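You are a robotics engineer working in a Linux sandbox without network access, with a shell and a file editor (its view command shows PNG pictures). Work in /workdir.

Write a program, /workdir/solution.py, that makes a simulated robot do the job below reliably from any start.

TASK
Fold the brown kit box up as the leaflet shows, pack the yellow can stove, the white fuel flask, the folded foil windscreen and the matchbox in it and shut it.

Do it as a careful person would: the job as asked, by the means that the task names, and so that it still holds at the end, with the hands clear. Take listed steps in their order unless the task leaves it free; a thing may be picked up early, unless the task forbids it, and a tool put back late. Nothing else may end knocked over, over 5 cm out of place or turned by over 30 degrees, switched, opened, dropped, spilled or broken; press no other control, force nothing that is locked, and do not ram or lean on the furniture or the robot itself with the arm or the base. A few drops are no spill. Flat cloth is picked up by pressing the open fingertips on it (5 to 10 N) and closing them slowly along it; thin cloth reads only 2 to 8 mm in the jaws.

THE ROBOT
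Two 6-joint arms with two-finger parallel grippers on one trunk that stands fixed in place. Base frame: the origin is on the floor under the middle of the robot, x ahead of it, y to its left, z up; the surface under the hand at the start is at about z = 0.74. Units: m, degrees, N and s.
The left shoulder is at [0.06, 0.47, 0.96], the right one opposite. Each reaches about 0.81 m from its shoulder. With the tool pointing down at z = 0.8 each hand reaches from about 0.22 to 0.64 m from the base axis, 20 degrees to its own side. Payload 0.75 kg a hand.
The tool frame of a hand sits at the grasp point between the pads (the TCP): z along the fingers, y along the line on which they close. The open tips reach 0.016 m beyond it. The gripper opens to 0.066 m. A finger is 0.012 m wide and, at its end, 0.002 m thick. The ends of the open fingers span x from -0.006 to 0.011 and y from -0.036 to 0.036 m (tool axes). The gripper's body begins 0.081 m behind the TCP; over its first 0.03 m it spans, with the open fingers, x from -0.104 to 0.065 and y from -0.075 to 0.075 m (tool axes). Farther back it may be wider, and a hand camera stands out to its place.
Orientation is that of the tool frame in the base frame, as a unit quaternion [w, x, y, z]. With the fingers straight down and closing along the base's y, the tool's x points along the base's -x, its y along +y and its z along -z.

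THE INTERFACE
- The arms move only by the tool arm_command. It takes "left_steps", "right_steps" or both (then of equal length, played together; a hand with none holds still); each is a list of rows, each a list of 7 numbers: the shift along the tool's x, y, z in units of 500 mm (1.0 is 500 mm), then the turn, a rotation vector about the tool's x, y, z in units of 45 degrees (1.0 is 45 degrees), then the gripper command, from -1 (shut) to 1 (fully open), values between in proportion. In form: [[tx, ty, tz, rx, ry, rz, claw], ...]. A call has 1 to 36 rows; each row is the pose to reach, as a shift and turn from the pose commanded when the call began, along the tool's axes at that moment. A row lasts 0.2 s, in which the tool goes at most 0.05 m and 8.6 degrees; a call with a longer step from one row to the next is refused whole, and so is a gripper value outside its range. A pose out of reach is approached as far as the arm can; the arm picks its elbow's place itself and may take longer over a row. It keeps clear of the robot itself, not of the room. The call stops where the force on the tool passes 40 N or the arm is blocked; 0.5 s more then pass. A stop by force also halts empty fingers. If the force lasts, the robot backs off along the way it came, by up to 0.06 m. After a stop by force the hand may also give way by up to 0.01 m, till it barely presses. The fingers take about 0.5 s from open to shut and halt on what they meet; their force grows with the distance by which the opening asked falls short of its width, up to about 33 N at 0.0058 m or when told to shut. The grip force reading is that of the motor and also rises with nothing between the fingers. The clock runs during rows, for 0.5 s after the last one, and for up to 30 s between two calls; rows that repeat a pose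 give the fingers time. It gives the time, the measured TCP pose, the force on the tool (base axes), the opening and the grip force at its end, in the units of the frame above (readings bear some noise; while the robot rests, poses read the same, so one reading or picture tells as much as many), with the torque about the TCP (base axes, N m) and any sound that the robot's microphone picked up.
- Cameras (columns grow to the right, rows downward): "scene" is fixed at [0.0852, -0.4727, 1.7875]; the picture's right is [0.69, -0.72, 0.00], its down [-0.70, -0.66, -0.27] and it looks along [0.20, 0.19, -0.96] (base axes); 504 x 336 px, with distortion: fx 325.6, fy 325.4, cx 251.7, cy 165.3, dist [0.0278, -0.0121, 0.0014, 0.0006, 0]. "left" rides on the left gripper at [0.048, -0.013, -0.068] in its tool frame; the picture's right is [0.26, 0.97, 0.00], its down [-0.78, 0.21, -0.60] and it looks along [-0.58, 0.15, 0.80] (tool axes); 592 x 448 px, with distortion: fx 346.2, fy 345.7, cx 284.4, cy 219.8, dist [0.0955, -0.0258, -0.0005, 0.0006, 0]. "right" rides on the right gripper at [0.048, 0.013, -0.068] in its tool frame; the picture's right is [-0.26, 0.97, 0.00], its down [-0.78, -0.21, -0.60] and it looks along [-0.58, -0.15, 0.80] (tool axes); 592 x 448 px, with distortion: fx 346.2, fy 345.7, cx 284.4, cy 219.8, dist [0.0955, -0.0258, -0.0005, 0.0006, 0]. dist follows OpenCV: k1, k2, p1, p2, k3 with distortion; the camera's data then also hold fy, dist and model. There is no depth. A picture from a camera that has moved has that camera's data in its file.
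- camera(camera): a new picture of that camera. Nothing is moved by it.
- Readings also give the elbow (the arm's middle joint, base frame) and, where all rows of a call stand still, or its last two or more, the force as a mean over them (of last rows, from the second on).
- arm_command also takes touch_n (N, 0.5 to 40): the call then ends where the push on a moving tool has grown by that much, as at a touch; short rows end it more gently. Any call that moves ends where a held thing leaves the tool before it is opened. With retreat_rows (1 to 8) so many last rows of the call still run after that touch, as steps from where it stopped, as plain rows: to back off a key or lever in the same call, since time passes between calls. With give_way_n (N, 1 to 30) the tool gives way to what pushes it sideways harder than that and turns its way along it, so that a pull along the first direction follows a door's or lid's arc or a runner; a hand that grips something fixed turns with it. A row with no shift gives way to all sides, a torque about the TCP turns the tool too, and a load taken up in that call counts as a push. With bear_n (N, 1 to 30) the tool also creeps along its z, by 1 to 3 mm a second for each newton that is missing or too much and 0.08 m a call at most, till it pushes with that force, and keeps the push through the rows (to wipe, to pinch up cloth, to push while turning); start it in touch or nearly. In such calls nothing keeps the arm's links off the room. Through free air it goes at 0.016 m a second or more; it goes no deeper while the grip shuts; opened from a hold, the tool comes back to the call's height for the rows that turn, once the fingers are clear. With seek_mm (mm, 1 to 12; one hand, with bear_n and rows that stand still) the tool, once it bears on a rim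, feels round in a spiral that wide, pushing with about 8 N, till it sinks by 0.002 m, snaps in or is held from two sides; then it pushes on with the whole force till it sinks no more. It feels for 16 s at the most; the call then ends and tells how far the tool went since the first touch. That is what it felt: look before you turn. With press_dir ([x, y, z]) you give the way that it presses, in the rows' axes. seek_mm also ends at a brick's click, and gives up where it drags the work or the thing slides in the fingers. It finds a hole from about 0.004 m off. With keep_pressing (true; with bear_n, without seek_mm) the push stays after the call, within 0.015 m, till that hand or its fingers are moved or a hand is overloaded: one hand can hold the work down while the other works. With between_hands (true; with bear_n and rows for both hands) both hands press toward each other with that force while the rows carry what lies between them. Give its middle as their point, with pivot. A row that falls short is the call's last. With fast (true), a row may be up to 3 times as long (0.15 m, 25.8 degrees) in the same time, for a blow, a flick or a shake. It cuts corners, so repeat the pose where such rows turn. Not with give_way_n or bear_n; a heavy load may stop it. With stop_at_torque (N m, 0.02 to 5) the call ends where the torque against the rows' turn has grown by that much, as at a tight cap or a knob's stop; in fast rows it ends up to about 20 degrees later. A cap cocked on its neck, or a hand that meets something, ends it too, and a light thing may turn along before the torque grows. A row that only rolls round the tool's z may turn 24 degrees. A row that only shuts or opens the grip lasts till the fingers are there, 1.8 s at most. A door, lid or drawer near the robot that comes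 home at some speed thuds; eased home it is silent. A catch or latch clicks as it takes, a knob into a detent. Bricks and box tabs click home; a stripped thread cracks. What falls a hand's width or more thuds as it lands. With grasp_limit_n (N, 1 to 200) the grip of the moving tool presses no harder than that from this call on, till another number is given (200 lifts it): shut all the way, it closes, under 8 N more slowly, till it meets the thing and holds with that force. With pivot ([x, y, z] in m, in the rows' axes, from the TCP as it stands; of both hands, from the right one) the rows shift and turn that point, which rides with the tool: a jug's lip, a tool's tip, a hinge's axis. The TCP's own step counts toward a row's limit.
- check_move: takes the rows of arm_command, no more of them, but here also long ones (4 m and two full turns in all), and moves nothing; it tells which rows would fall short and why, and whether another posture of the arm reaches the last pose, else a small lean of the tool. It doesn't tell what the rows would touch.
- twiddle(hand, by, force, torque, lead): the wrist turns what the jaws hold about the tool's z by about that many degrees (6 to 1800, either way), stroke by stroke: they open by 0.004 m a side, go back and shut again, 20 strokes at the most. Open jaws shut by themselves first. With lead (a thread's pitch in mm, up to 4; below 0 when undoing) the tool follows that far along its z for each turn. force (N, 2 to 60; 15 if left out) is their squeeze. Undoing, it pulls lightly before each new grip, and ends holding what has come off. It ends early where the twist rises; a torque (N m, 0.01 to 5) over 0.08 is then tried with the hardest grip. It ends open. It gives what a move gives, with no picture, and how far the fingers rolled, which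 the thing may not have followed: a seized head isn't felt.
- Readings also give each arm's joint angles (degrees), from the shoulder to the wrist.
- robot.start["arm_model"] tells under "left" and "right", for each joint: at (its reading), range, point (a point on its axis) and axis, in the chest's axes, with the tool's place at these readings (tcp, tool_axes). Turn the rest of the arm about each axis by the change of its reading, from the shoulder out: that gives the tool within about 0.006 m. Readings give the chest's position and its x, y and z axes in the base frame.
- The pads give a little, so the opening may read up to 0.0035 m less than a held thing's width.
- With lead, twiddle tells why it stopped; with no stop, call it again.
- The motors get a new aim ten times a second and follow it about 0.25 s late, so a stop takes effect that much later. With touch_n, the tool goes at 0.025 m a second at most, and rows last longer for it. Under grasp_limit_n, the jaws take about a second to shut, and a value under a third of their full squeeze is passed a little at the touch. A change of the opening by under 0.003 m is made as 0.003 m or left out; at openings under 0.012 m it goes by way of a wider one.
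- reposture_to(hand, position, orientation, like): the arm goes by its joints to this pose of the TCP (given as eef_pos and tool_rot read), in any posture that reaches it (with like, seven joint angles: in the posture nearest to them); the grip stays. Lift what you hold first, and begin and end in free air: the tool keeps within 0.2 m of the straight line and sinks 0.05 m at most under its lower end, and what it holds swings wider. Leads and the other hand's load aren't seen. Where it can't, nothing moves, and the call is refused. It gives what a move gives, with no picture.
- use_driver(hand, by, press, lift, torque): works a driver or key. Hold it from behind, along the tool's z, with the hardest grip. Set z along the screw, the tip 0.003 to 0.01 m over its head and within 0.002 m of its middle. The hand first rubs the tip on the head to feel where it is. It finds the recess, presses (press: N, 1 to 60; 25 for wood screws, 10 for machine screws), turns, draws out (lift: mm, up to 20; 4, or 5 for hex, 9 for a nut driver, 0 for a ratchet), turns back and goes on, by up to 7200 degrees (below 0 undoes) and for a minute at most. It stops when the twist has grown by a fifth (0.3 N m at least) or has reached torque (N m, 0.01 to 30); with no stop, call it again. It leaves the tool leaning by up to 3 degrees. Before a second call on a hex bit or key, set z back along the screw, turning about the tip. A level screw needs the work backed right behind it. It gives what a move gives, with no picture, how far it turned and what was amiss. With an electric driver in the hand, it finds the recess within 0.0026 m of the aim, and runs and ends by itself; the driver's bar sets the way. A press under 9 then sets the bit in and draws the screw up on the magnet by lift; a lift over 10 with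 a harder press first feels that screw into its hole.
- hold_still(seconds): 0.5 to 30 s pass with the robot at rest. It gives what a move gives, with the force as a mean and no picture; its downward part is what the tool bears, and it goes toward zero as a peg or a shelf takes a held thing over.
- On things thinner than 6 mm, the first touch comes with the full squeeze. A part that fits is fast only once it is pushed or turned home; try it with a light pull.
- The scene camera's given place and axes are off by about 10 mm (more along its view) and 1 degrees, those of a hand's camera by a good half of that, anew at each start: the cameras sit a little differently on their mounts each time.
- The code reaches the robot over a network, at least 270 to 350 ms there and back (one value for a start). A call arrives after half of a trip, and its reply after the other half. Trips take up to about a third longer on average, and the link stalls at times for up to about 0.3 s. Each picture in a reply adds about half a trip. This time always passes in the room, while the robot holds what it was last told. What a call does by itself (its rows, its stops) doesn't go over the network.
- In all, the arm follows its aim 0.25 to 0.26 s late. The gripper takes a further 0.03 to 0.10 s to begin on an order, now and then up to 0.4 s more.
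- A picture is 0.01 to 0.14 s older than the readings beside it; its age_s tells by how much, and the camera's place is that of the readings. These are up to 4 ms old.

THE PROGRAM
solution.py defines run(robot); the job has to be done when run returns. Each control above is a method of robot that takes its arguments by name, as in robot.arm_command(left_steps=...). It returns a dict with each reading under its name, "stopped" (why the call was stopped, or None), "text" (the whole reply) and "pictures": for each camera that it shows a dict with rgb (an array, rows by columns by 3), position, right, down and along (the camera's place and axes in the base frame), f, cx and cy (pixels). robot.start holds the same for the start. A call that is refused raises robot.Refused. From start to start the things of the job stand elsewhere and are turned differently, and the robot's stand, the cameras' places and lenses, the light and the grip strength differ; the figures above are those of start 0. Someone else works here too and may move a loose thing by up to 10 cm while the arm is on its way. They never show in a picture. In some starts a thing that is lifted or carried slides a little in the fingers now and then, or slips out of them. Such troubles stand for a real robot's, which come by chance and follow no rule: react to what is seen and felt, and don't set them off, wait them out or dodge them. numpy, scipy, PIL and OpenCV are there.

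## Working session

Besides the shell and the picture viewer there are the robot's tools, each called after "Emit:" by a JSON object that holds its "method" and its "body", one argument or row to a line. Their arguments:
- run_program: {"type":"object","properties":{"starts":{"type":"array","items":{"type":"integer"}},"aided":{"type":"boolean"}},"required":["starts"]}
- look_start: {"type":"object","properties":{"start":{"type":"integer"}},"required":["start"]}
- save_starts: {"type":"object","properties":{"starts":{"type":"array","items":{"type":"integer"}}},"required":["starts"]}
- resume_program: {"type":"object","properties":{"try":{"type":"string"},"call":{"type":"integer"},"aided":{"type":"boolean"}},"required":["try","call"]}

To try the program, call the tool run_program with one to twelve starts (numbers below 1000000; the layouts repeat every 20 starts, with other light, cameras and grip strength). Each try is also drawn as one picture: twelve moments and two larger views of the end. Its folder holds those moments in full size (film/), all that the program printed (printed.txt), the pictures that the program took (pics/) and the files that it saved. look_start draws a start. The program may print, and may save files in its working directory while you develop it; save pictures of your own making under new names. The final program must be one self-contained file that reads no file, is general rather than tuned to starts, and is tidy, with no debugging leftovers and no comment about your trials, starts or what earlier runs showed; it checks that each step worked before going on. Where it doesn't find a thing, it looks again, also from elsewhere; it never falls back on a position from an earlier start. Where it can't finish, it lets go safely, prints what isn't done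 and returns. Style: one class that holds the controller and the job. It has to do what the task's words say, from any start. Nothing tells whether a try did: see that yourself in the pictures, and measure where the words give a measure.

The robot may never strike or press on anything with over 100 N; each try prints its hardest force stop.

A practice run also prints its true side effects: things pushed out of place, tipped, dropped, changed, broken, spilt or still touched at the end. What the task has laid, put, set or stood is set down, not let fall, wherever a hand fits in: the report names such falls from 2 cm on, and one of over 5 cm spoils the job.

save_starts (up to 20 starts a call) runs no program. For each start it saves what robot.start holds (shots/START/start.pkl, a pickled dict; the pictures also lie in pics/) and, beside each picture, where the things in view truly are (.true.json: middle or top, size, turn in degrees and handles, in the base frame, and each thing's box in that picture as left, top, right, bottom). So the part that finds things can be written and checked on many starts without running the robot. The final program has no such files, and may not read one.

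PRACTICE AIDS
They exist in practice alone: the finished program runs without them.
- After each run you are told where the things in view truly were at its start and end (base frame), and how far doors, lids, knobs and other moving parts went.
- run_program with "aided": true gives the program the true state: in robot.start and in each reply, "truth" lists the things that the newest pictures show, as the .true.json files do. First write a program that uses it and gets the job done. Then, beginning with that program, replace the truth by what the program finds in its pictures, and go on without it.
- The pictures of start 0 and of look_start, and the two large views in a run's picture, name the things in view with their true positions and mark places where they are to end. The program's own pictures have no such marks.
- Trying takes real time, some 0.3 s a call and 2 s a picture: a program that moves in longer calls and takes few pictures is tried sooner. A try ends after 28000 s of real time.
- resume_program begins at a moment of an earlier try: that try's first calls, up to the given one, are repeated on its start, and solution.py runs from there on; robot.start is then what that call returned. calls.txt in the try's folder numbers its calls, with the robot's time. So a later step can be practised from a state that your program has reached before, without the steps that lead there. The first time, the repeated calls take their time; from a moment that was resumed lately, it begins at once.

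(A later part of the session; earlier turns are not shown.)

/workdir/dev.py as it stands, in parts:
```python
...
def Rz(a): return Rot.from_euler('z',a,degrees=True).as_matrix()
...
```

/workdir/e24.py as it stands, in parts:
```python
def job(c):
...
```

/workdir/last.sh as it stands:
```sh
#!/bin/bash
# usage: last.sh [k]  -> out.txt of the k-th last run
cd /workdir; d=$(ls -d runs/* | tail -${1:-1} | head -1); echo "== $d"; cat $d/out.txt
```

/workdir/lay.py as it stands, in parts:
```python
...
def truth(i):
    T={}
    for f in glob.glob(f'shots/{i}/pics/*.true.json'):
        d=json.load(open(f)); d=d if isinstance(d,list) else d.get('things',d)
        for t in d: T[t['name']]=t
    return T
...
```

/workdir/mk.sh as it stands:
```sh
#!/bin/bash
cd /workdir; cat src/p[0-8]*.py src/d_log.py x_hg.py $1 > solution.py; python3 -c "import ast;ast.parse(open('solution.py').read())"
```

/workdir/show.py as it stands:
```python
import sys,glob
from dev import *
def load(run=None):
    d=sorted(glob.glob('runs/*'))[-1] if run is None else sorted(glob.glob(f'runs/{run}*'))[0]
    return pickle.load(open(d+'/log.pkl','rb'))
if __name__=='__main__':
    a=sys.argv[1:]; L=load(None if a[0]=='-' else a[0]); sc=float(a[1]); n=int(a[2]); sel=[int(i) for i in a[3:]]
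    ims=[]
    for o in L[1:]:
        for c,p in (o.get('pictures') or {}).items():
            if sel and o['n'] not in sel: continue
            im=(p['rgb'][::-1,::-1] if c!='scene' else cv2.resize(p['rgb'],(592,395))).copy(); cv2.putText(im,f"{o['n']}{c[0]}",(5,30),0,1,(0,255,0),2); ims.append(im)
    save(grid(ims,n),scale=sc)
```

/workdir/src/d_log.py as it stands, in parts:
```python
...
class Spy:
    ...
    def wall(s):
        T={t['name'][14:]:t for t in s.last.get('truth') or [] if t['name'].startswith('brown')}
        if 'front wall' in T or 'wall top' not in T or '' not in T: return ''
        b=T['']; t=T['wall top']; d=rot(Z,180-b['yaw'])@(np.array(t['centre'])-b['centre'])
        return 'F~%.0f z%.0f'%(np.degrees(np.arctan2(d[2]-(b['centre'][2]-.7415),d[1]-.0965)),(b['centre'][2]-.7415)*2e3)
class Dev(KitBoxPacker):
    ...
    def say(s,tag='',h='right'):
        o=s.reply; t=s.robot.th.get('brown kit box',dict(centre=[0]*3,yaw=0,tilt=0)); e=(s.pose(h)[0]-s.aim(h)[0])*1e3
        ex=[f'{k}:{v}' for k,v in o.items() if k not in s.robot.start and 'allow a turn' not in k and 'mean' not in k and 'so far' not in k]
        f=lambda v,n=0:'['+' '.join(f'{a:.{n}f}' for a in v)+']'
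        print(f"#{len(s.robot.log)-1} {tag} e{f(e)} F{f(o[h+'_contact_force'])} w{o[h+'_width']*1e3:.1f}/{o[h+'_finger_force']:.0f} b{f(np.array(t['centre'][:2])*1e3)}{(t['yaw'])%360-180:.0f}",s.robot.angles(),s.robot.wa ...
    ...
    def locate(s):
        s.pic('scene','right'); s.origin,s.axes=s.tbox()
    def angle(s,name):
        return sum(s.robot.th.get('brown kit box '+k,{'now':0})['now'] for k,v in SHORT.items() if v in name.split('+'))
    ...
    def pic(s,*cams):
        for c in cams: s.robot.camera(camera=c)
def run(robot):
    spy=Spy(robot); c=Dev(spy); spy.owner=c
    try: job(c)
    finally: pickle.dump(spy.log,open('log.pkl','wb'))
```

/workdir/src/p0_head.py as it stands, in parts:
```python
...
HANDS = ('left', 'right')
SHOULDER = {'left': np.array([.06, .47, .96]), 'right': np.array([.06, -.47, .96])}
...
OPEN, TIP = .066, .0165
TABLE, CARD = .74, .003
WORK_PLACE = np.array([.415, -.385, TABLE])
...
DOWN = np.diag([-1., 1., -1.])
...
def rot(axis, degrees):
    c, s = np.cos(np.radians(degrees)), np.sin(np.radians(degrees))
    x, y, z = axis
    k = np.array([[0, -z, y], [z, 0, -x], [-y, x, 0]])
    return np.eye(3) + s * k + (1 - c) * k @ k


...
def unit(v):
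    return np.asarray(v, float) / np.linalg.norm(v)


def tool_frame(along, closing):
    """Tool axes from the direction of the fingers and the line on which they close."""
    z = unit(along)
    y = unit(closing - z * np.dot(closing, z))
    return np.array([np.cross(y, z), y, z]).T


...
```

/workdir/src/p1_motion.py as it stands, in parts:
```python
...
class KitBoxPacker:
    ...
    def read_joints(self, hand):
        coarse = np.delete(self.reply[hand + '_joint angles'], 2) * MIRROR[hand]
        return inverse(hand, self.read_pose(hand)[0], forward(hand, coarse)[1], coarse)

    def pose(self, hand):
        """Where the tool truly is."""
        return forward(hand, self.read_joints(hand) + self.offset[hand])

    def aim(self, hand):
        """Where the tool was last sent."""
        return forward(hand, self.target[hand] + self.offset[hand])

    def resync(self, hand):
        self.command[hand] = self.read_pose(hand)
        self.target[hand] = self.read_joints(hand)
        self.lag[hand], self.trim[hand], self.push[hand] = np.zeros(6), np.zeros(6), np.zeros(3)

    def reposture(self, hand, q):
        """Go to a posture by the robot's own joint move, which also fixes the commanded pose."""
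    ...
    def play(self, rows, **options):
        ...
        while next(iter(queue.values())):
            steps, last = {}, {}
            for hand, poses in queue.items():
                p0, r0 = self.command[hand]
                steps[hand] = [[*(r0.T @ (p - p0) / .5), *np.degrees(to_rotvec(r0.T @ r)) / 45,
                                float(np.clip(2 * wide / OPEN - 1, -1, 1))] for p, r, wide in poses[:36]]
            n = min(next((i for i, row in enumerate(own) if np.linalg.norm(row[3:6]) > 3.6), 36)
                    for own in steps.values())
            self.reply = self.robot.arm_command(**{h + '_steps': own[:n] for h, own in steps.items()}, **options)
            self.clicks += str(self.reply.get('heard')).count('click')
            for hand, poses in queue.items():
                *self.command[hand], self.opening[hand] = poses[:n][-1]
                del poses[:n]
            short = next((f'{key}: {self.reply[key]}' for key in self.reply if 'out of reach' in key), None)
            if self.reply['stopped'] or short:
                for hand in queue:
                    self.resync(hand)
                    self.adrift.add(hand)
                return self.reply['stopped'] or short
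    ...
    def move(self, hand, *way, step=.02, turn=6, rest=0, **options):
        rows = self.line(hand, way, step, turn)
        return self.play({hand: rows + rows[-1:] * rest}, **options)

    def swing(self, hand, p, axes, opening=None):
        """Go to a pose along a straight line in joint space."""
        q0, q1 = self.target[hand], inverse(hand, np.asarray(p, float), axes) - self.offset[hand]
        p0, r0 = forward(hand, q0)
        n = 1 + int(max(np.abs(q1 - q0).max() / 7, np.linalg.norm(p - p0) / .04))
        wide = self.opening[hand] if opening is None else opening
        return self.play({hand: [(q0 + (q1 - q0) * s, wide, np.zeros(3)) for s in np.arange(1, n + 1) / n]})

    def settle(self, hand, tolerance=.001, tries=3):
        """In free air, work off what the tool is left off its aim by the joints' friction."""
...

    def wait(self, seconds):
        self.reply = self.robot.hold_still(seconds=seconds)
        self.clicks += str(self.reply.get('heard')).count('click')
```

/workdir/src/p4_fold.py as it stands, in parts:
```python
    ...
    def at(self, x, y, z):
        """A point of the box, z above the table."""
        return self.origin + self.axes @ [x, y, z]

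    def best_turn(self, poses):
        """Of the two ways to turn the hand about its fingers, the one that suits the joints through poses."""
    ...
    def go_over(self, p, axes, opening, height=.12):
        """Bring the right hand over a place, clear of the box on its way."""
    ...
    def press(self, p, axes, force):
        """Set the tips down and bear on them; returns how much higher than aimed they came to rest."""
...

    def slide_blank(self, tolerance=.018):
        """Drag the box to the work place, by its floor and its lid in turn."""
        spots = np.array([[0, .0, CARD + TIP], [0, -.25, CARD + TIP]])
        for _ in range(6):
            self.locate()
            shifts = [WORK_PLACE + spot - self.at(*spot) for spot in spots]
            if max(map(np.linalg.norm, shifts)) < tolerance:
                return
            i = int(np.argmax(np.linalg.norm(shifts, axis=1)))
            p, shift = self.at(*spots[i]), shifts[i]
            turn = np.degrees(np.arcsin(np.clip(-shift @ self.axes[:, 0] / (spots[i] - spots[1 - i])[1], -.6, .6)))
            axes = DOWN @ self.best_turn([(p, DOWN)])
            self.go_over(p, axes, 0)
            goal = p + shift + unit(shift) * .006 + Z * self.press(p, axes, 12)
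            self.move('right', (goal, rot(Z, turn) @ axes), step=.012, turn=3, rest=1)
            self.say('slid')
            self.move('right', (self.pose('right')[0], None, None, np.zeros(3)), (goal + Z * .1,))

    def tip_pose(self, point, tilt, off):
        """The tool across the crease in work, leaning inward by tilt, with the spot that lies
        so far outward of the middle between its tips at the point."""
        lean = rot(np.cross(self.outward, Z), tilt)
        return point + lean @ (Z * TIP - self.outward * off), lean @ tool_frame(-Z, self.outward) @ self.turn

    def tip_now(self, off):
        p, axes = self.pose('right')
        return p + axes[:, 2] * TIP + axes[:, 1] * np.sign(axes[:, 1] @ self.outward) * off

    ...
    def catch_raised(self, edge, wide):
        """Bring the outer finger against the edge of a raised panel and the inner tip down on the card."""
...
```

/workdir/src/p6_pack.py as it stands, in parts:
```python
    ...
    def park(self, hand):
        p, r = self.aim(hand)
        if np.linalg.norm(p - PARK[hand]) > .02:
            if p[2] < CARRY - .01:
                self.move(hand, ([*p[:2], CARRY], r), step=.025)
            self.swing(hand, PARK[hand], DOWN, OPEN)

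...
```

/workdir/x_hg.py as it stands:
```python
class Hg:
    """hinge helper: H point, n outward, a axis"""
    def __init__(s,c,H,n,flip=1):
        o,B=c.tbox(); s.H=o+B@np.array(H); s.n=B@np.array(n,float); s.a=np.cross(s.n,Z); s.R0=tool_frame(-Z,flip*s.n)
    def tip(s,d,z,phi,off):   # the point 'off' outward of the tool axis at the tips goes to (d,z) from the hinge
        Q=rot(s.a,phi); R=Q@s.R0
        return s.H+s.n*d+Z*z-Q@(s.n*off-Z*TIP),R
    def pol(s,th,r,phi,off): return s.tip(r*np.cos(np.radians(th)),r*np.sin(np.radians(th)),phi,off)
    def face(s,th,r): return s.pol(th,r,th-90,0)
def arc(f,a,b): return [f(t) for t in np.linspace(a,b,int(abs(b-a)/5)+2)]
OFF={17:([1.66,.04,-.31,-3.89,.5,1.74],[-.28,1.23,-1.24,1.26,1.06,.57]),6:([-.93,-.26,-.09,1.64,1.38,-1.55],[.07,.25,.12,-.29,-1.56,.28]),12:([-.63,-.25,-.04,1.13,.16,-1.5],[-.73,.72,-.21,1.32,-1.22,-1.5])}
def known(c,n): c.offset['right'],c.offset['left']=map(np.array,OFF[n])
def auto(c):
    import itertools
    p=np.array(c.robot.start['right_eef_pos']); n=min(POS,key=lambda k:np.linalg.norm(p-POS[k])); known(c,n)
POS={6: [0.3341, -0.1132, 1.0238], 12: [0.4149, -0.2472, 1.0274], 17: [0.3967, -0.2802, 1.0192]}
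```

```bash
cd /workdir && python3 - <<'E'
s=open('src/d_log.py').read()
s=s.replace("    try: job(c)\n","    try: job(c)\n    except Trouble as e: print('TROUBLE',e)\n")
open('src/d_log.py','w').write(s)
E
for r in 088_start6 088_start12; do echo == $r; grep -v "  to \|ear folded" runs/$r/out.txt | sed 's/stopped in r.*/STOP/; s/ F~.*z-\?[0-9]*//' | cut -c1-130 | head -62; done
```

```text
== 088_start6
#13 slid e[-3 13 1] F[-9 4 15] w0.0/19 b[404 -334]0    
#21 slid e[-3 5 0] F[2 3 4] w0.0/19 b[413 -369]-1    
#66  released e[-1 0 -5] F[-0 1 -6] w65.9/0 b[395 -377]2 SL=25   
#82  released e[-7 1 -19] F[-1 -0 -6] w65.9/0 b[386 -380]3 SL=36   
#103  released e[0 0 0] F[-2 -2 6] w64.6/0 b[362 -382]4 SL=71    right hand out of reach, approached as far as the arm can:row 1 (
#112 slid e[-8 4 0] F[-14 -2 20] w0.0/18 b[412 -380]0    
#131  released e[1 1 -6] F[-2 1 -6] w65.9/0 b[405 -382]1 SL=86 eLF=-4   
#156  released e[1 -0 -1] F[-0 -1 -6] w65.9/0 b[413 -382]0 SR=21   
#171  released e[1 0 -1] F[-0 -3 -6] w65.9/0 b[422 -383]-1 SR=34   
#190  released e[0 -1 -1] F[0 -1 -5] w65.9/0 b[427 -383]-2 SR=81   
#208  released e[0 -1 -2] F[-1 -2 -6] w65.9/0 b[434 -384]-2 SR=89 eRF=-16   
#217 slid e[4 -1 -0] F[10 1 4] w0.0/19 b[417 -386]0 eRB=-16   
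#220 EARS e[-0 -0 -3] F[-1 -1 -4] w0.0/19 b[416 -386]0    
#230  ear released e[-1 0 -7] F[-1 1 -5] w30.1/0 b[433 -396]7 eLF=81   
#241  ear released e[-0 -1 -6] F[-1 0 -5] w30.1/0 b[444 -381]0 SL=84 eLB=80   
#252  ear released e[-0 0 -2] F[-2 2 -5] w30.1/0 b[437 -370]6 eRB=82   
#263  ear released e[-0 -1 -3] F[-2 -0 -6] w30.1/0 b[430 -382]0 eRF=81   
#263 FRONT e[-0 -1 -3] F[-2 -0 -6] w30.1/0 b[430 -382]0    
#288  released e[3 -1 1] F[-1 -0 -5] w65.9/0 b[431 -386]0 I=20   
#305  released e[-1 -2 -5] F[-2 -0 -5] w65.9/0 b[430 -397]0 I=29   
#323  released e[3 -3 -0] F[0 -1 -5] w65.9/0 b[434 -421]0 I=66   
#331 slid e[-0 -7 -0] F[7 -7 4] w0.0/18 b[426 -396]-2    
#351  released e[2 -2 -3] F[-0 -1 -5] w65.9/0 b[429 -408]-3 I=82   
#370  released e[-1 -1 -5] F[-1 -2 -6] w65.9/0 b[428 -417]-3 I=90   
#377 slid e[0 -8 0] F[6 -2 6] w0.0/19 b[421 -394]-2    
#396  released e[-1 -0 -5] F[-1 0 -6] w65.9/0 b[419 -399]-2 F=15 T=2 I=90   
#412  released e[-1 -1 -5] F[-1 -0 -6] w65.0/0 b[419 -403]-2 F=17 eRF=81 eLF=80   
#428  released e[-2 -0 -4] F[-1 -0 -5] w65.9/0 b[417 -408]-2 F=23 eRF=81 eLF=80   
#444  released e[-1 -1 -4] F[-0 -2 -5] w64.3/0 b[417 -411]-2 F=44 eRF=81 eLF=80   
#454 slid e[-5 -11 0] F[4 -8 8] w0.0/11 b[421 -394]-2    
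#467 overfolded e[-3 7 -1] F[-5 6 29] w31.7/4 b[420 -397]-2 F=109 T=6 I=72 SR=64 SL=64 eRF=153 eLF=153   
#470 released e[-2 -0 -4] F[-0 0 -5] w65.9/0 b[421 -408]-1 F=57 SR=72 SL=69 eRF=88 eLF=87   
#480 squared e[-1 -0 -5] F[-1 1 -5] w30.1/0 b[421 -409]-1 SL=86   
#491 squared e[-1 -1 -1] F[-1 0 -6] w30.1/0 b[422 -411]-1 SR=90   
#499 slid e[-0 -10 -0] F[6 -5 8] w0.0/3 b[418 -394]0    
#510 roll 185 e[1 1 8] F[-2 -0 18] w47.4/0 b[418 -395]0 F=60 T=3 I=116 SL=90   
#511 roll 197 e[3 9 9] F[3 6 9] w43.8/0 b[420 -401]0 eRF=89 eLF=89   
#512 roll 209 e[3 15 16] F[-5 5 29] w43.8/0 b[420 -401]0    
#513 roll 221 e[0 0 0] F[-3 -2 2] w40.6/0 b[420 -401]0 eRF=91 eLF=91   STOP
#514 roll 234 e[0 0 0] F[-3 -2 2] w37.4/0 b[421 -400]-1 eRF=90 eLF=90   STOP
#515 roll 246 e[0 0 0] F[-3 -1 4] w32.3/0 b[422 -398]-1    STOP
#516 roll 258 e[0 0 0] F[-2 -1 1] w25.0/0 b[424 -395]-1 eRF=88 eLF=88   STOP
#517 roll 270 e[0 0 0] F[-3 -1 1] w17.0/0 b[426 -390]-1    STOP
#518 squeezed e[1 0 1] F[-1 -0 -4] w0.0/19 b[426 -381]-1 F=58   
#521 rolled e[2 2 3] F[-0 -0 -5] w40.0/0 b[426 -384]-1 F=62 T=2 I=91 SL=86   
#533 on 1 e[-1 -1 -1] F[5 4 8] w43.8/0 b[425 -384]-1 F=58 I=113   
#534 [75.85, 1.5, 30, -2, 0] 14 e[-6 4 -6] F[6 7 3] w44.2/0 b[421 -390]0 F=60 T=3 I=115 SL=89 eLF=90   
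#535 [91, 1.5, 30, 0, 0] 16 e[-8 2 -6] F[4 4 4] w43.8/0 b[418 -401]0 F=65 eLF=95   
#536 [90, 45, 30, 30, 12] 10 e[0 0 0] F[7 0 4] w43.2/0 b[422 -402]-1    STOP
#537 latched? e[-0 1 3] F[0 -1 -4] w43.5/0 b[421 -404]0 F=62 I=91 SL=86 eLF=87   
#545 slid e[0 -8 -0] F[5 -2 5] w0.0/18 b[418 -392]0 T=2   
#557 overfolded e[-4 13 -1] F[-6 10 31] w41.9/8 b[418 -409]0 F=92 T=8 I=87 eLF=113 eRB=80 eLB=79   
#560 released e[2 -2 -1] F[-0 -1 -5] w65.9/0 b[422 -419]-1 F=58 I=81 eLF=87   
#571 squared e[-1 0 -6] F[-1 0 -6] w30.1/0 b[423 -418]-1    
#580 slid e[-2 -3 -0] F[5 -2 8] w0.0/2 b[420 -404]0    
#588 slid e[-2 -2 -0] F[2 -2 3] w0.0/3 b[418 -395]0    
#600 roll 185 e[1 2 8] F[-3 0 16] w45.4/1 b[418 -395]0 F=56 T=3 I=117 SL=90   
#601 roll 197 e[3 11 10] F[5 6 7] w44.5/0 b[421 -401]0 eLF=91   
#602 roll 209 e[3 16 16] F[-1 6 27] w44.2/0 b[421 -401]0 F=58 eLF=95   
#603 roll 221 e[0 0 0] F[-5 -1 3] w41.0/0 b[421 -401]0 eLF=98   STOP
#604 roll 234 e[0 0 0] F[-1 -1 2] w37.8/0 b[423 -400]0 eLF=95   STOP
#605 roll 246 e[0 0 0] F[-3 -2 3] w32.6/0 b[424 -398]-1 eLF=93   STOP
== 088_start12
#14 slid e[4 14 1] F[-7 10 19] w0.0/20 b[485 -368]-15    
#22 slid e[0 -1 -0] F[8 2 4] w0.0/20 b[439 -380]-11    
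#30 slid e[-5 1 -0] F[-13 5 18] w0.0/20 b[452 -389]-9    
#38 slid e[2 -2 -0] F[8 0 3] w0.0/20 b[430 -387]-7    
#80  released e[-1 1 -7] F[1 1 -6] w64.8/0 b[403 -391]-5 SL=23   
#87 slid e[-7 -8 0] F[-13 0 16] w0.0/16 b[423 -390]-2    
#105  released e[-1 -0 -6] F[1 1 -6] w64.2/0 b[405 -396]1 SL=35   
#125  released e[-6 1 -21] F[-1 -0 -5] w66.0/0 b[396 -396]1 SL=83   
#142  released e[0 0 0] F[-3 -2 10] w64.5/0 b[386 -397]2 SL=87 eLF=-9 eLB=-10    right hand out of reach, approached as far as the
#154 slid e[-6 -5 0] F[-13 -5 19] w0.0/20 b[416 -387]0    
#180  released e[0 -1 -0] F[-0 -2 -5] w66.0/0 b[421 -388]-1 SR=20   
#196  released e[0 0 -0] F[-0 -2 -4] w65.7/0 b[431 -390]-2 SR=36   
#218  released e[3 1 3] F[-1 0 -7] w65.7/0 b[451 -392]-3 SR=75   
#226 slid e[2 -2 -0] F[9 1 4] w0.0/17 b[427 -388]-2    
#244  released e[1 -0 -1] F[1 -0 -5] w65.7/0 b[432 -389]-2 SR=88   
#248 EARS e[1 -0 -1] F[1 -0 -5] w65.7/0 b[432 -389]-2    
#259  ear released e[1 -0 -6] F[-1 0 -5] w30.0/0 b[437 -396]2 eLF=82   
#270  ear released e[-0 0 -5] F[-1 1 -5] w30.0/0 b[443 -381]-6 eLB=81   
#281  ear released e[-1 0 -1] F[0 -0 -5] w30.0/0 b[400 -343]19 eRB=63   
#292  ear released e[1 1 -0] F[0 -1 -5] w30.0/0 b[382 -372]5 eRF=74   
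#292 FRONT e[1 1 -0] F[0 -1 -5] w30.0/0 b[382 -372]5    
#301 slid e[-5 7 0] F[-12 1 18] w0.0/20 b[413 -377]2    
#348  released e[4 -2 2] F[-1 0 -5] w66.0/0 b[406 -397]4 I=19   
#364  released e[-1 -1 -4] F[-1 0 -4] w65.7/0 b[403 -413]3 I=31   
#371 slid e[0 -11 0] F[-10 -8 18] w0.0/16 b[418 -392]2    
#391  released e[0 -3 -3] F[-0 0 -5] w66.0/0 b[420 -398]2 I=85   
#408  released e[2 -2 -2] F[0 -1 -5] w65.7/0 b[422 -411]2 I=88   
#416 slid e[1 -7 0] F[7 -7 5] w0.0/7 b[414 -394]0    
#434  released e[-1 -1 -4] F[0 -1 -4] w65.7/0 b[415 -401]0 T=2 I=93 eRF=77   
#451  released e[1 0 -5] F[-0 -0 -6] w63.9/0 b[415 -407]0 F=4 T=2 I=93   
#466  released e[0 -1 -0] F[-1 0 -5] w66.0/0 b[414 -415]0 F=15 I=93 eRF=77   
#473 slid e[-2 -11 0] F[5 -8 7] w0.0/11 b[415 -395]0    
#490  released e[-0 0 -4] F[-1 -1 -5] w65.7/0 b[414 -403]0 F=28 eRF=77   
#506  released e[-1 -2 -3] F[0 -1 -6] w64.2/0 b[414 -405]0 F=51 eRF=79 eLF=82   
#518 slid e[2 -11 0] F[-4 -8 16] w0.0/20 b[420 -390]0    
#532 overfolded e[0 0 0] F[1 -0 -3] w41.1/12 b[422 -402]1 F=95 I=73 SR=72 SL=71 eRF=110 eLF=111   STOP
#535 released e[4 -0 -1] F[-1 -1 -5] w65.1/0 b[424 -412]1 F=57 I=76 SR=73 SL=72 eRF=87 eLF=88   
#546 squared e[-1 1 -7] F[0 -0 -6] w30.0/0 b[422 -411]0 SL=88   
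#556 squared e[-1 0 -2] F[-1 0 -5] w30.3/0 b[419 -415]0 SR=89   
#563 slid e[-2 -9 0] F[5 -8 5] w0.0/10 b[417 -396]-1    
#575 roll 185 e[-1 -0 7] F[-1 0 17] w45.6/1 b[417 -397]-1 F=59 I=117 SL=90   
#576 roll 197 e[1 6 9] F[6 6 4] w44.4/0 b[418 -406]-1 eRF=91 eLF=91   
#577 roll 209 e[1 10 16] F[-4 3 28] w41.4/0 b[418 -406]-1 eRF=93 eLF=93   
#578 roll 221 e[0 0 0] F[-1 -0 2] w38.4/0 b[418 -406]-1 F=60 SR=90 eRF=94 eLF=95   STOP
#579 roll 234 e[0 0 0] F[1 0 2] w38.4/0 b[420 -406]-1    STOP
#580 roll 246 e[0 0 0] F[0 1 2] w32.4/0 b[421 -403]-1 eRF=91 eLF=92   STOP
#581 roll 258 e[0 0 0] F[-2 -0 3] w25.5/0 b[422 -400]-1 eRF=90 eLF=91   STOP
#582 roll 270 e[0 0 0] F[-2 -0 3] w17.7/0 b[423 -397]-1 F=59 eRF=88 eLF=90   STOP
#583 squeezed e[1 0 1] F[-1 -1 -4] w0.0/20 b[424 -387]-2    
#586 rolled e[4 2 4] F[-0 -0 -4] w39.9/0 b[423 -389]-1 T=2 I=94 SR=89 SL=88 eRF=87 eLF=88   
#598 on 1 e[0 2 -0] F[0 1 8] w44.1/0 b[423 -389]-1 F=52 I=116 SL=89 eLF=86   
#599 [74.45, 1.5, 30, -2, 0] 14 e[-7 3 -6] F[4 3 1] w44.1/0 b[418 -395]-1 F=58 eRF=94 eLF=94   
#600 [91, 1.5, 30, 0, 0] 16 e[-8 8 -6] F[4 7 5] w43.8/0 b[417 -403]-1 F=62 T=3 SR=90 SL=90 eRF=96 eLF=97   
#601 [90, 45, 30, 30, 12] 10 e[0 0 0] F[6 1 3] w43.2/0 b[423 -403]-1    STOP
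#602 latched? e[-0 -0 3] F[1 -0 -4] w43.8/0 b[423 -405]-1 F=59 T=2 I=94 SR=89 SL=88 eRF=87 eLF=88   
#612 slid e[1 -7 0] F[6 -3 5] w0.0/20 b[419 -394]-1    
#624 overfolded e[-5 16 -1] F[-6 12 29] w39.6/7 b[419 -411]0 F=92 T=9 I=89 eRF=118 eLF=119 eLB=80   
#627 released e[-1 -2 -2] F[-0 0 -5] w65.4/0 b[419 -416]0 F=58 I=87 SL=86 eRF=87 eLF=88   
#638 slid e[4 -16 -0] F[-5 -9 23] w0.0/11 b[420 -397]0    
#650 roll 185 e[1 -2 8] F[-2 1 15] w45.3/1 b[420 -396]0 F=59 T=3 I=117 SR=90 SL=90   
#651 roll 197 e[3 8 9] F[5 7 4] w44.4/0 b[422 -400]0 F=60 eRF=95 eLF=96   
#652 roll 209 e[3 13 16] F[-2 7 24] w44.4/0 b[422 -400]0 eRF=98 eLF=98   
```

```bash
cd /workdir && sed -n '/FRONT/,$p' runs/088_start17/out.txt | sed 's/stopped in r.*/STOP/; s/ F~.*z-\?[0-9]*//' | cut -c1-130 | head -30
```

```text
#263 FRONT e[1 -1 -1] F[-0 -0 -5] w29.9/0 b[427 -395]1    
#285  to 0 tilt -0 w 56 e[-0 0 -1] F[8 7 25] w55.7/8 b[426 -400]1    
#286  to 15 tilt 13 w 56 e[-0 -3 -1] F[6 6 24] w55.2/7 b[426 -401]1 T=7 I=9   
#287  to 30 tilt 27 w 55 e[-0 -5 -1] F[6 4 26] w55.0/9 b[426 -401]1 T=12 I=16   
#288  to 45 tilt 40 w 55 e[0 -8 -1] F[-5 -2 39] w54.1/9 b[426 -401]1 I=29   
#291  released e[13 2 32] F[0 0 -6] w63.9/0 b[428 -402]0 I=13   
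#306  to 32 tilt 19 w 49 e[-4 -9 -3] F[8 4 -5] w40.9/0 b[428 -402]0    
#307  to 51 tilt 39 w 49 e[-6 -15 -13] F[1 1 2] w40.9/0 b[428 -402]0    
#310  released e[12 2 31] F[2 1 -5] w63.9/0 b[428 -402]0    
#325  to 32 tilt 19 w 50 e[-4 -9 -3] F[9 4 -5] w43.0/0 b[428 -402]0    
#326  to 51 tilt 38 w 50 e[-7 -15 -14] F[2 1 2] w43.0/0 b[428 -402]0    
#329  released e[12 2 31] F[0 -0 -5] w66.0/0 b[428 -402]0    
#344  to 32 tilt 19 w 49 e[-4 -10 -4] F[8 4 -5] w41.9/0 b[428 -402]0    
#345  to 51 tilt 39 w 49 e[-7 -14 -14] F[-0 -0 4] w41.9/0 b[428 -402]0    
#348  released e[12 2 32] F[1 -0 -5] w66.0/0 b[428 -402]0    
#363  to 32 tilt 19 w 49 e[-4 -10 -4] F[8 4 -5] w42.1/0 b[428 -402]0    
#364  to 51 tilt 39 w 49 e[-7 -14 -14] F[0 1 4] w42.1/0 b[428 -402]0    
#367  released e[11 2 31] F[0 0 -5] w63.9/0 b[428 -402]0    
#382  to 32 tilt 19 w 50 e[-4 -9 -4] F[7 3 -4] w43.0/0 b[428 -402]0    
#383  to 51 tilt 38 w 50 e[-7 -14 -14] F[1 1 3] w43.0/0 b[428 -402]0    
#386  released e[11 2 32] F[0 1 -5] w64.4/0 b[428 -402]0    
#401  to 32 tilt 19 w 49 e[-4 -10 -4] F[7 3 -4] w42.1/0 b[428 -402]0    
#402  to 51 tilt 39 w 49 e[-6 -15 -14] F[1 1 4] w42.1/0 b[428 -402]0    
#405  released e[11 3 31] F[0 0 -5] w64.2/0 b[428 -402]0    
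#420  to 32 tilt 19 w 50 e[-4 -9 -3] F[9 4 -4] w43.2/0 b[428 -402]0    
#421  to 51 tilt 38 w 50 e[-6 -14 -14] F[1 0 4] w43.2/0 b[428 -402]0    
#424  released e[11 2 30] F[1 -0 -5] w66.0/0 b[428 -402]0    
#439  to 32 tilt 19 w 49 e[-4 -9 -3] F[9 4 -4] w42.3/0 b[428 -402]0    
#440  to 51 tilt 39 w 49 e[-7 -14 -14] F[1 1 3] w42.3/0 b[428 -402]0    
#443  released e[11 3 32] F[2 0 -4] w66.0/0 b[428 -402]0    
```

```bash
cd /workdir
cat lay.py | head -30; python3 - <<'E'
import numpy as np
from lay import truth
from dev import Rz
for n in range(20):
    T=truth(n); b=T.get('kit goods board')
    def pts(t,sz):
        g=np.linspace(-.5,.5,21); P=np.array([[a*sz[0],c*sz[1],0] for a in g for c in g])@Rz(t['yaw']).T+t['centre']; return P
    out=[]
    for k,sz in(('kit goods board',(.17,.28)),('yellow can stove',(.058,.058)),('white fuel flask',(.086,.046)),('folded foil windscreen',(.095,.04)),('matchbox',(.053,.036))):
        if k in T:
            P=pts(T[k],sz); P=P[(P[:,0]>.27)&(P[:,0]<.51)]
            out.append('%.3f@%.2f'%(P[:,1].min(),P[P[:,1].argmin(),0]) if len(P) else '    -     ')
        else: out.append('    ?     ')
    print(n,*out)
E
```

```text
from dev import *
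import glob
ims=[]
def truth(i):
    T={}
    for f in glob.glob(f'shots/{i}/pics/*.true.json'):
        d=json.load(open(f)); d=d if isinstance(d,list) else d.get('things',d)
        for t in d: T[t['name']]=t
    return T
if __name__=='__main__':
  names=set()
  for i in range(20):
    s=pickle.load(open(f'shots/{i}/start.pkl','rb')); T=truth(i); names|=set(T)
    im=ortho(s['pictures']['scene'],(0,0),0,xr=(0,.9),yr=(-1,.45),res=.003,z=.74).copy()
    px=lambda x,y:(int((.45-y)/.003),int((.9-x)/.003))
    from t_track import E
    b=T['brown kit box']; B=Rz(b['yaw']-180)[:2,:2]
    for a,c,k in E:
        if k=='o': cv2.line(im,px(*(B@a+b['centre'][:2])),px(*(B@c+b['centre'][:2])),(255,0,0),1)
    cv2.circle(im,px(.06,-.47),int(.585/.003),(0,255,255),1); cv2.circle(im,px(.06,.47),int(.75/.003),(0,255,0),1)
    cv2.putText(im,str(i),(5,25),0,.9,(0,255,0),2); ims.append(im)
  save(grid(ims,4)); print([n for n in names if not n.startswith('brown')])
0 -0.143@0.39 0.035@0.31 -0.024@0.37 -0.098@0.41 0.085@0.39
1 -0.048@0.42 0.126@0.33 0.069@0.40 -0.002@0.44 0.180@0.41
2 -0.059@0.42 -0.030@0.43 0.055@0.48 0.151@0.51 0.042@0.36
3 -0.095@0.38 -0.068@0.39 0.003@0.46 0.097@0.51 0.016@0.35
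4 -0.097@0.39 -0.070@0.48 0.025@0.43 0.113@0.42 -0.069@0.41
5 -0.027@0.43 0.001@0.45 0.076@0.51     -      0.082@0.39
6 0.011@0.45 0.041@0.45 0.141@0.46 0.221@0.49 0.077@0.36
7     ?      0.009@0.51 0.136@0.51     -      0.073@0.44
8 -0.104@0.28 0.091@0.27 0.008@0.30 -0.074@0.30 0.095@0.37
9 -0.013@0.47     -      0.111@0.51 0.035@0.47     -     
10 -0.080@0.40 -0.051@0.41 0.032@0.46 0.116@0.51 0.023@0.35
11 0.015@0.36 0.041@0.37 0.109@0.44 0.172@0.51 0.127@0.33
12 -0.027@0.50     -      0.013@0.51 0.032@0.43     -     
13 0.051@0.34     -      0.097@0.45 0.090@0.36     -     
14 0.063@0.51 0.102@0.37 0.113@0.46 0.101@0.51 0.196@0.38
15 -0.028@0.39 0.157@0.33 0.090@0.39 0.014@0.42 0.198@0.42
16 -0.057@0.50 0.147@0.42 0.058@0.46 -0.023@0.46 0.143@0.49
17     ?      -0.081@0.38 -0.023@0.47     -      0.010@0.35
18 -0.153@0.36 -0.126@0.38 -0.055@0.45 0.014@0.51 -0.041@0.33
19 0.137@0.51 0.238@0.51 0.203@0.45 0.228@0.36 0.160@0.51
```

```bash
cd /workdir
cp src/p5_front.py old/p5_front_v2.py
python3 - <<'E'
s=open('src/p1_motion.py').read()
s=s.replace("""            self.reply = self.robot.arm_command(**{h + '_steps': own[:n] for h, own in steps.items()}, **options)
            self.clicks += str(self.reply.get('heard')).count('click')
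""","""            self.note(self.robot.arm_command(**{h + '_steps': own[:n] for h, own in steps.items()}, **options))
""")
s=s[:s.index("    def wait(self")]+'''    def wait(self, seconds):
        self.note(self.robot.hold_still(seconds=seconds))
        if self.reply['stopped']:
            for hand in HANDS:
                self.resync(hand)
                self.adrift.add(hand)

    def note(self, reply):
        self.reply = reply
        self.clicks += str(reply.get('heard')).count('click')
'''
open('src/p1_motion.py','w').write(s)
s=open('src/p4_fold.py').read()
old=s[s.index("    def slide_blank("):s.index("    def tip_pose(")]
new='''    def slide_blank(self, tolerance=.018, place=WORK_PLACE):
        """Drag the box to the place, by its floor and its lid in turn."""
        spots = np.array([[0, .0, CARD + TIP], [0, -.25, CARD + TIP]])
        for _ in range(6):
            self.locate()
            shifts = [place + spot - self.at(*spot) for spot in spots]
            if max(map(np.linalg.norm, shifts)) < tolerance:
                return
            i = int(np.argmax(np.linalg.norm(shifts, axis=1) + [.005, 0]))
            p, shift = self.at(*spots[i]), shifts[i]
            turn = np.degrees(np.arcsin(np.clip(-shift @ self.axes[:, 0] / (spots[i] - spots[1 - i])[1], -.6, .6)))
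            axes = DOWN @ self.best_turn([(p, DOWN)])
            self.go_over(p, axes, 0)
            goal = p + shift + Z * self.press(p, axes, 12)
            self.move('right', (goal, rot(Z, turn) @ axes), step=.012, turn=3, rest=1)
            for _ in range(2):
                miss = (goal - self.pose('right')[0]) * [1, 1, 0]
                if np.linalg.norm(miss) > .003:
                    self.move('right', (self.aim('right')[0] + miss,), step=.006, rest=1)
            self.say('slid')
            self.move('right', (self.pose('right')[0], None, None, np.zeros(3)), (goal + Z * .1,))

'''
s=s.replace(old,new)
open('src/p4_fold.py','w').write(s)
E
cat > src/p5_front.py <<'E'

    # ------------------------------------------------------------------ the rolled front wall
    def stand_front(self):
        """Pin the floor and push the front wall upright; returns the middle of its top's outer edge."""
        self.outward = self.axes[:, 1]
        start, inside = self.angle('F'), .038
        reach = .0595 * np.cos(np.radians(start)) + CARD / 2 * np.sin(np.radians(start))
        inside = min(OPEN - .001 - reach, inside)
        edge = self.at(.045, .0965 + reach, 0)
        self.turn = np.eye(3)
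        self.turn = self.best_turn([self.tip_pose(edge, t, 0) for t in range(0, 36, 6)])
        self.go_over(*self.tip_pose(edge + self.outward * .007, 0, (reach + inside) / 2), reach + inside)
        self.catch_raised(edge, reach + inside)

        def row(tilt):
            a, t = np.radians([np.interp(tilt, [0, 30], [start, 90]), tilt])
            wide = min(inside * np.cos(t) + .0595 * np.cos(a - t) + CARD / 2 * (1 - np.sin(t)), OPEN)
            return *self.tip_pose(self.pin + Z * .0025 * np.sin(t), tilt, .0005 - wide / 2), wide - .004, -Z * 18

        self.move('right', *[row(t) for t in range(0, 31, 2)], turn=3, rest=2, grasp_limit_n=8)
        tip, along = self.tip_now(self.reply['right_width'] / 2), self.pose('right')[1][:, 2]
        y = ((tip + along * (TABLE + .061 - tip[2]) / along[2]) - self.origin) @ self.outward
        self.pic('scene', 'right'); self.say(f'stood {y*1e3:.1f}')
        self.origin = self.origin + self.outward * (y - .098)

    def thumb_pose(self, up):
        """The left hand's shut fingers laid slantwise across the top of the front wall."""
        point = self.at(-.062, .0945, .0595 + up)
        home = unit((SHOULDER['left'] - point) * [1, 1, 0])
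        r = tool_frame(-rot(np.cross(Z, home), 52) @ Z, np.cross(home, Z))
        r = r @ rot(Z, 180) if r[2, 0] > 0 else r
        return point - r @ [.0096, 0, TIP - .011], r

    def roll_front(self):
        """The left hand bears on the upright front wall while the right one folds the inner wall down;
        returns whether both tabs clicked."""
        clicks, wide = self.clicks, .04
        self.swing('left', *self.thumb_pose(.09), 0)
        self.stand_front()
        self.move('left', self.thumb_pose(.03))
        self.settle('left')
        self.move('left', self.thumb_pose(0), step=.006, rest=1)
        self.pic('scene', 'left'); self.say('thumb on', 'left')
        self.move('left', (None, None, None, -Z * 15), rest=1)
        self.pic('scene', 'left'); self.say('thumb 15', 'left')
        p, r = self.pose('right')
        self.move('right', (p - r[:, 2] * .004, r, OPEN, np.zeros(3)), (p - r[:, 2] * .01 + self.outward * .005,),
                  (p - r[:, 2] * .09 + self.outward * .005,), step=.012)
        self.pic('scene', 'right'); self.say('unpinned')

        def fork(height, wide):
            return *self.tip_pose(self.at(.045, .0985 + (wide - .009) / 8, height), 0, wide / 2), wide

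        self.move('right', fork(.075, wide))
        self.settle('right')
        self.move('right', fork(.026, wide), step=.008, rest=1)
        self.pic('scene', 'right'); self.say('forked')
        self.move('right', *[fork(.026, w) for w in np.linspace(wide, .009, 10)], (None, None, 0), rest=3, grasp_limit_n=12)
        self.pic('scene', 'right'); self.say('squeezed')
        for force in (21, 26, 30, 34, 38):
            stopped = self.move('left', (None, None, None, -Z * force), rest=2)
            self.pic('right'); self.say(f'thumb {force}', 'left')
            if stopped or self.clicks - clicks >= 2:
                break
        self.wait(8)
        self.say('held', 'left')
        self.move('right', (None, None, .03), rest=2)
        self.move('right', (self.aim('right')[0] + Z * .09,))
        self.move('left', (None, None, None, np.zeros(3)), self.thumb_pose(.09))
        self.park('left')
        self.pic('scene', 'right'); self.say('latched?')
        return self.clicks - clicks >= 2
E
cat > e25.py <<'E'
def job(c):
    known(c,N); c.tips=lambda t:None
    for h in HANDS: c.reposture(h,c.read_joints(h))
    c.slide_blank(.012,np.array([.395,-.288,TABLE]))
    c.roll_front()
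E
(echo N=12; cat e25.py) > e25n.py; ./mk.sh e25n.py
```

```text
(no output)
```

Emit:
{"method": "resume_program", "body": {
  "try": "088_start12",
  "call": 506,
  "aided": true
}}

```text
start 12: the program ran to its end; ended at 1194 s after 78 calls; force stops 1, the hardest at 46 N; side effects: none; picture: runs/089_start12/film.png
truly, at the start (base frame, m): brown kit box middle [0.474, -0.259, 0.741], turned 157.0 degrees; yellow can stove middle [0.599, 0.075, 0.772], turned -105.0 degrees; brown kit box inside top [0.473, -0.261, 0.743], turned 157.0 degrees; white fuel flask middle [0.501, 0.06, 0.761], turned -105.0 degrees; folded foil windscreen middle [0.419, 0.083, 0.758], turned -105.0 degrees; matchbox middle [0.576, -0.007, 0.757], turned -15.0 degrees; brown kit box right side middle [0.36, -0.212, 0.741], turned to 0.0 degrees (shut 90.0, open 0.0); brown kit box back wall middle [0.426, -0.373, 0.741], turned to -0.0 degrees (shut 90.0, open 0.0); brown kit box right back ear middle [0.313, -0.325, 0.741], turned to 0.0 degrees (shut 90.0, open 0.0); brown kit box front wall middle [0.521, -0.146, 0.741], turned to -0.0 degrees (shut 90.0, open 0.0); brown kit box right front ear middle [0.408, -0.099, 0.741], turned to -0.0 degrees (shut 90.0, open 0.0); kit goods board middle [0.506, 0.059, 0.75], turned -105.0 degrees; brown kit box wall top middle [0.533, -0.118, 0.741], turned to -0.0 degrees (shut 90.0, open 0.0); brown kit box left side middle [0.587, -0.307, 0.741], turned to 0.0 degrees (shut 90.0, open 0.0); brown kit box inner wall middle [0.544, -0.091, 0.741], turned to -0.0 degrees (shut 90.0, open 0.0); brown kit box left back ear middle [0.539, -0.42, 0.741], turned to 0.0 degrees (shut 90.0, open 0.0)
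truly, at the end (base frame, m): brown kit box middle [0.382, -0.288, 0.741], turned 177.0 degrees; brown kit box inside top [0.382, -0.29, 0.743], turned 177.0 degrees; white fuel flask middle [0.501, 0.06, 0.761], turned -105.0 degrees; folded foil windscreen middle [0.419, 0.083, 0.758], turned -105.0 degrees; matchbox middle [0.576, -0.007, 0.757], turned -15.0 degrees; brown kit box inner wall middle [0.387, -0.184, 0.795], turned to 88.0 degrees (shut 90.0, open 0.0); brown kit box wall top middle [0.388, -0.159, 0.787], turned to 28.9 degrees (shut 90.0, open 0.0); brown kit box left front ear middle [0.455, -0.196, 0.769], turned to 85.4 degrees (shut 90.0, open 0.0); brown kit box front wall middle [0.387, -0.175, 0.763], turned to 52.0 degrees (shut 90.0, open 0.0); brown kit box left side middle [0.48, -0.293, 0.768], turned to 87.5 degrees (shut 90.0, open 0.0); brown kit box right front ear middle [0.318, -0.19, 0.769], turned to 85.6 degrees (shut 90.0, open 0.0); brown kit box right side middle [0.285, -0.284, 0.768], turned to 87.8 degrees (shut 90.0, open 0.0); brown kit box left back ear middle [0.453, -0.404, 0.769], turned to 49.5 degrees (shut 90.0, open 0.0); brown kit box right back ear middle [0.306, -0.392, 0.769], turned to 62.6 degrees (shut 90.0, open 0.0); brown kit box back wall middle [0.377, -0.411, 0.742], turned to 0.1 degrees (shut 90.0, open 0.0); kit goods board middle [0.506, 0.059, 0.75], turned -105.0 degrees
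truly, parts that move: brown kit box right side turns from 90 (shut) to 0 (open) degrees: 0 at the start, 0 to 148.7 on the way, 87.8 at the end; brown kit box back wall turns from 90 (shut) to 0 (open) degrees: -0 at the start, -2.6 to 0.2 on the way, 0.1 at the end; brown kit box right back ear turns from 90 (shut) to 0 (open) degrees: 0 at the start, -30.2 to 118.9 on the way, 62.6 at the end; brown kit box front wall turns from 90 (shut) to 0 (open) degrees: -0 at the start, -0.1 to 90.6 on the way, 52 at the end; brown kit box right front ear turns from 90 (shut) to 0 (open) degrees: -0 at the start, -29.7 to 129.7 on the way, 85.6 at the end; brown kit box wall top turns from 90 (shut) to 0 (open) degrees: -0 at the start, -0 to 58.7 on the way, 28.9 at the end; brown kit box left side turns from 90 (shut) to 0 (open) degrees: 0 at the start, 0 to 146.6 on the way, 87.5 at the end; brown kit box inner wall turns from 90 (shut) to 0 (open) degrees: -0 at the start, -0.2 to 155.1 on the way, 88 at the end
```

```bash
cd /workdir && ./last.sh | sed 's/ F~.*z-\?[0-9]*//' | cut -c1-190
```

```text
== runs/089_start12
#13 slid e[5 -6 0] F[8 -2 6] w0.0/20 b[401 -304]2 F=49 I=93 SR=80 SL=83 eRF=78 eLF=82 eRB=63 eLB=80   
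#24 slid e[0 -4 0] F[7 -5 3] w0.0/20 b[394 -294]1    
#38 stood 98.4 e[-4 3 -1] F[2 5 21] w48.9/0 b[394 -295]1 F=86 eRF=89   
#45 thumb on e[1 -2 9] F[-6 13 4] w0.0/19 b[394 -295]1    
#48 thumb 15 e[-5 -1 2] F[-2 2 14] w0.0/19 b[394 -295]1 T=2 I=101   
#51 unpinned e[-2 0 -5] F[8 4 -4] w65.4/0 b[394 -295]1 I=106 SR=82 eLF=89   
#58 forked e[1 12 11] F[0 5 12] w39.3/1 b[376 -282]-11 F=90 T=28 I=128 SR=87 SL=87 B=-2   
#61 squeezed e[1 -1 4] F[-6 -4 4] w27.9/10 b[378 -285]-10 T=47 I=124 eRF=90   
#63 thumb 21 e[-10 9 -28] F[3 -6 10] w0.0/19 b[378 -283]-10 T=49   
#65 thumb 26 e[-11 11 -29] F[4 -13 14] w0.0/18 b[378 -279]-10 T=52 I=122   
#67 thumb 30 e[-11 12 -30] F[2 -7 20] w0.0/19 b[378 -277]-10 T=54   
#69 thumb 34 e[-11 14 -31] F[7 -17 25] w0.0/19 b[377 -275]-10 T=57   
#71 thumb 38 e[-12 14 -32] F[5 -10 28] w0.0/19 b[377 -274]-9 T=58 I=121   
#72 held e[-13 14 -33] F[2 -6 28] w0.0/19 b[376 -273]-9    
#78 latched? e[-1 4 1] F[1 3 -4] w30.0/0 b[382 -288]-3 F=52 T=29 I=88 eRF=86 eLF=85 eLB=50   
```

```bash
cd /workdir && python3 show.py 089 0.75 3 38 45 47 48 57 58
```

```text
(no output)
```

View /workdir/v/a.png

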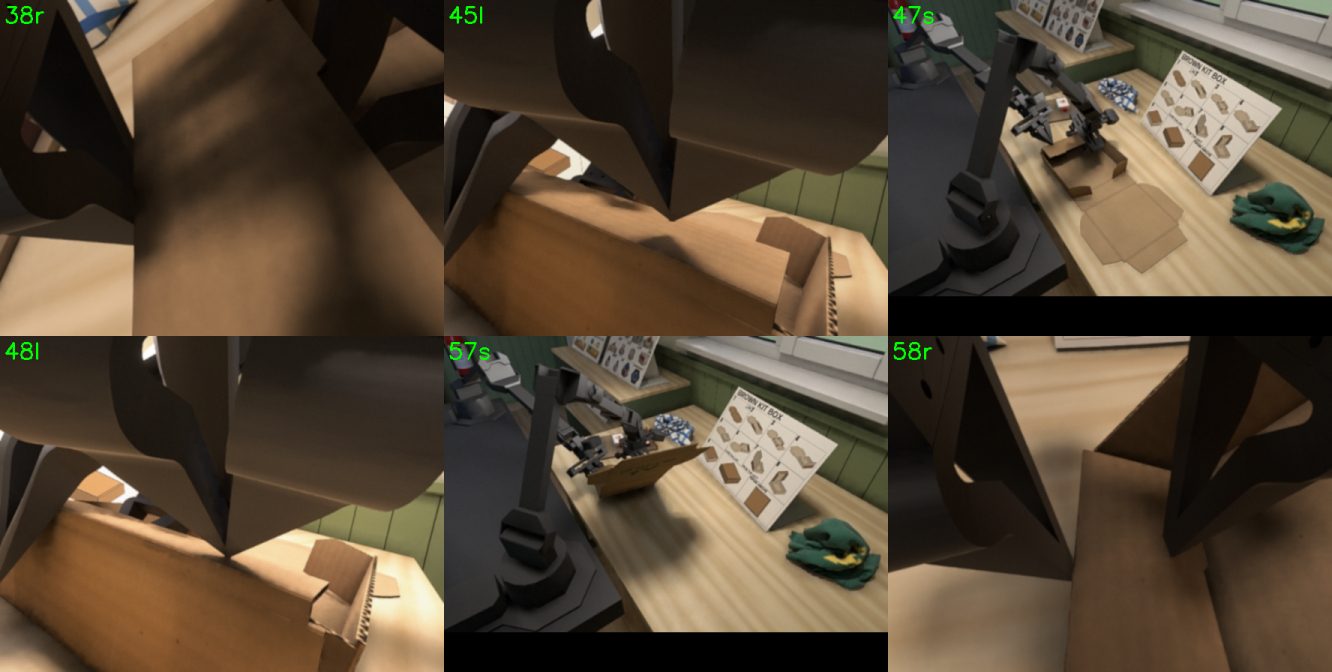

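```bash
cd /workdir && python3 - <<'E'
import show,numpy as np
L=show.load('089')
for o in L[34:62]:
    if o['call']=='camera': continue
    T={t['name'][14:]:t for t in o.get('truth') or []}
    print(o['n'],o['call'][:4],'R',np.round(np.array(o['right_eef_pos'])*1e3),np.round(o['right_contact_force']),round(o['right_width']*1e3),'L',np.round(np.array(o['left_eef_pos'])*1e3),np.round(o['left_contact_force']),(o['stopped'] or '')[:90],{k[:7]:(round(T[k]['now']),np.round(np.array(T[k]['pivot'][1:])*1e3).tolist()) for k in('front wall','inner wall') if k in T})
E
```

```text
34 arm_ R [ 432. -186.  758.] [-1.  2. 17.] 64 L [ 332. -197.  902.] [-4.  9.  2.]  {'front w': (49, [-198.0, 741.0]), 'inner w': (93, [-159.0, 787.0])}
35 arm_ R [ 432. -186.  758.] [ 1.  2. 21.] 64 L [ 333. -197.  902.] [-4.  8.  2.]  {'front w': (49, [-198.0, 741.0]), 'inner w': (93, [-159.0, 787.0])}
36 arm_ R [ 430. -204.  768.] [ 2.  5. 21.] 49 L [ 333. -197.  902.] [-3.  7.  1.]  {'front w': (86, [-198.0, 741.0]), 'inner w': (93, [-195.0, 801.0])}
39 arm_ R [ 430. -204.  768.] [ 2.  4. 20.] 49 L [ 333. -196.  838.] [ 1. -1.  4.]  {'front w': (86, [-198.0, 741.0]), 'inner w': (93, [-195.0, 801.0])}
40 arm_ R [ 430. -204.  768.] [ 0.  4. 21.] 49 L [ 339. -197.  843.] [-4.  8. -1.]  {'front w': (86, [-198.0, 741.0]), 'inner w': (93, [-195.0, 801.0])}
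41 arm_ R [ 430. -204.  768.] [ 1.  4. 20.] 49 L [ 339. -194.  840.] [  7. -15.  -3.]  {'front w': (86, [-198.0, 741.0]), 'inner w': (93, [-195.0, 801.0])}
42 arm_ R [ 430. -204.  768.] [ 1.  4. 21.] 49 L [ 340. -198.  846.] [ 2. -6. -4.]  {'front w': (86, [-198.0, 741.0]), 'inner w': (93, [-195.0, 801.0])}
43 arm_ R [ 430. -204.  768.] [ 1.  4. 20.] 49 L [ 339. -198.  824.] [-6. 13.  4.]  {'front w': (87, [-198.0, 741.0]), 'inner w': (93, [-195.0, 801.0])}
46 arm_ R [ 430. -204.  768.] [ 0.  5. 20.] 49 L [ 333. -197.  816.] [-2.  2. 14.]  {'front w': (87, [-198.0, 741.0]), 'inner w': (99, [-195.0, 801.0])}
49 arm_ R [ 430. -243.  842.] [ 8.  4. -4.] 65 L [ 330. -198.  816.] [-2. -1. 14.]  {'front w': (87, [-198.0, 741.0]), 'inner w': (105, [-195.0, 801.0])}
52 arm_ R [ 436. -207.  826.] [-5. -4.  1.] 42 L [ 329. -198.  814.] [-0. -1. 14.]  {'front w': (87, [-198.0, 741.0]), 'inner w': (108, [-194.0, 801.0])}
53 arm_ R [ 436. -206.  826.] [ 6.  5. -1.] 42 L [ 328. -198.  814.] [ 0. -1. 13.]  {'front w': (87, [-198.0, 741.0]), 'inner w': (110, [-193.0, 801.0])}
54 arm_ R [ 435. -210.  826.] [ 8.  7. -3.] 42 L [ 328. -198.  813.] [ 0. -1. 13.]  {'front w': (87, [-198.0, 741.0]), 'inner w': (111, [-192.0, 801.0])}
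55 arm_ R [ 436. -210.  829.] [ 0. -1. -5.] 42 L [ 328. -198.  813.] [ 1. -2. 12.]  {'front w': (87, [-198.0, 741.0]), 'inner w': (112, [-191.0, 801.0])}
56 arm_ R [ 437. -196.  792.] [ 0.  5. 12.] 39 L [ 327. -190.  792.] [ 1. -2.  6.]  {'front w': (90, [-217.0, 741.0]), 'inner w': (129, [-174.0, 781.0])}
59 arm_ R [ 437. -197.  784.] [-6. -4.  4.] 28 L [ 327. -188.  788.] [-0. -1.  7.]  {'front w': (90, [-215.0, 741.0]), 'inner w': (124, [-180.0, 787.0])}
```

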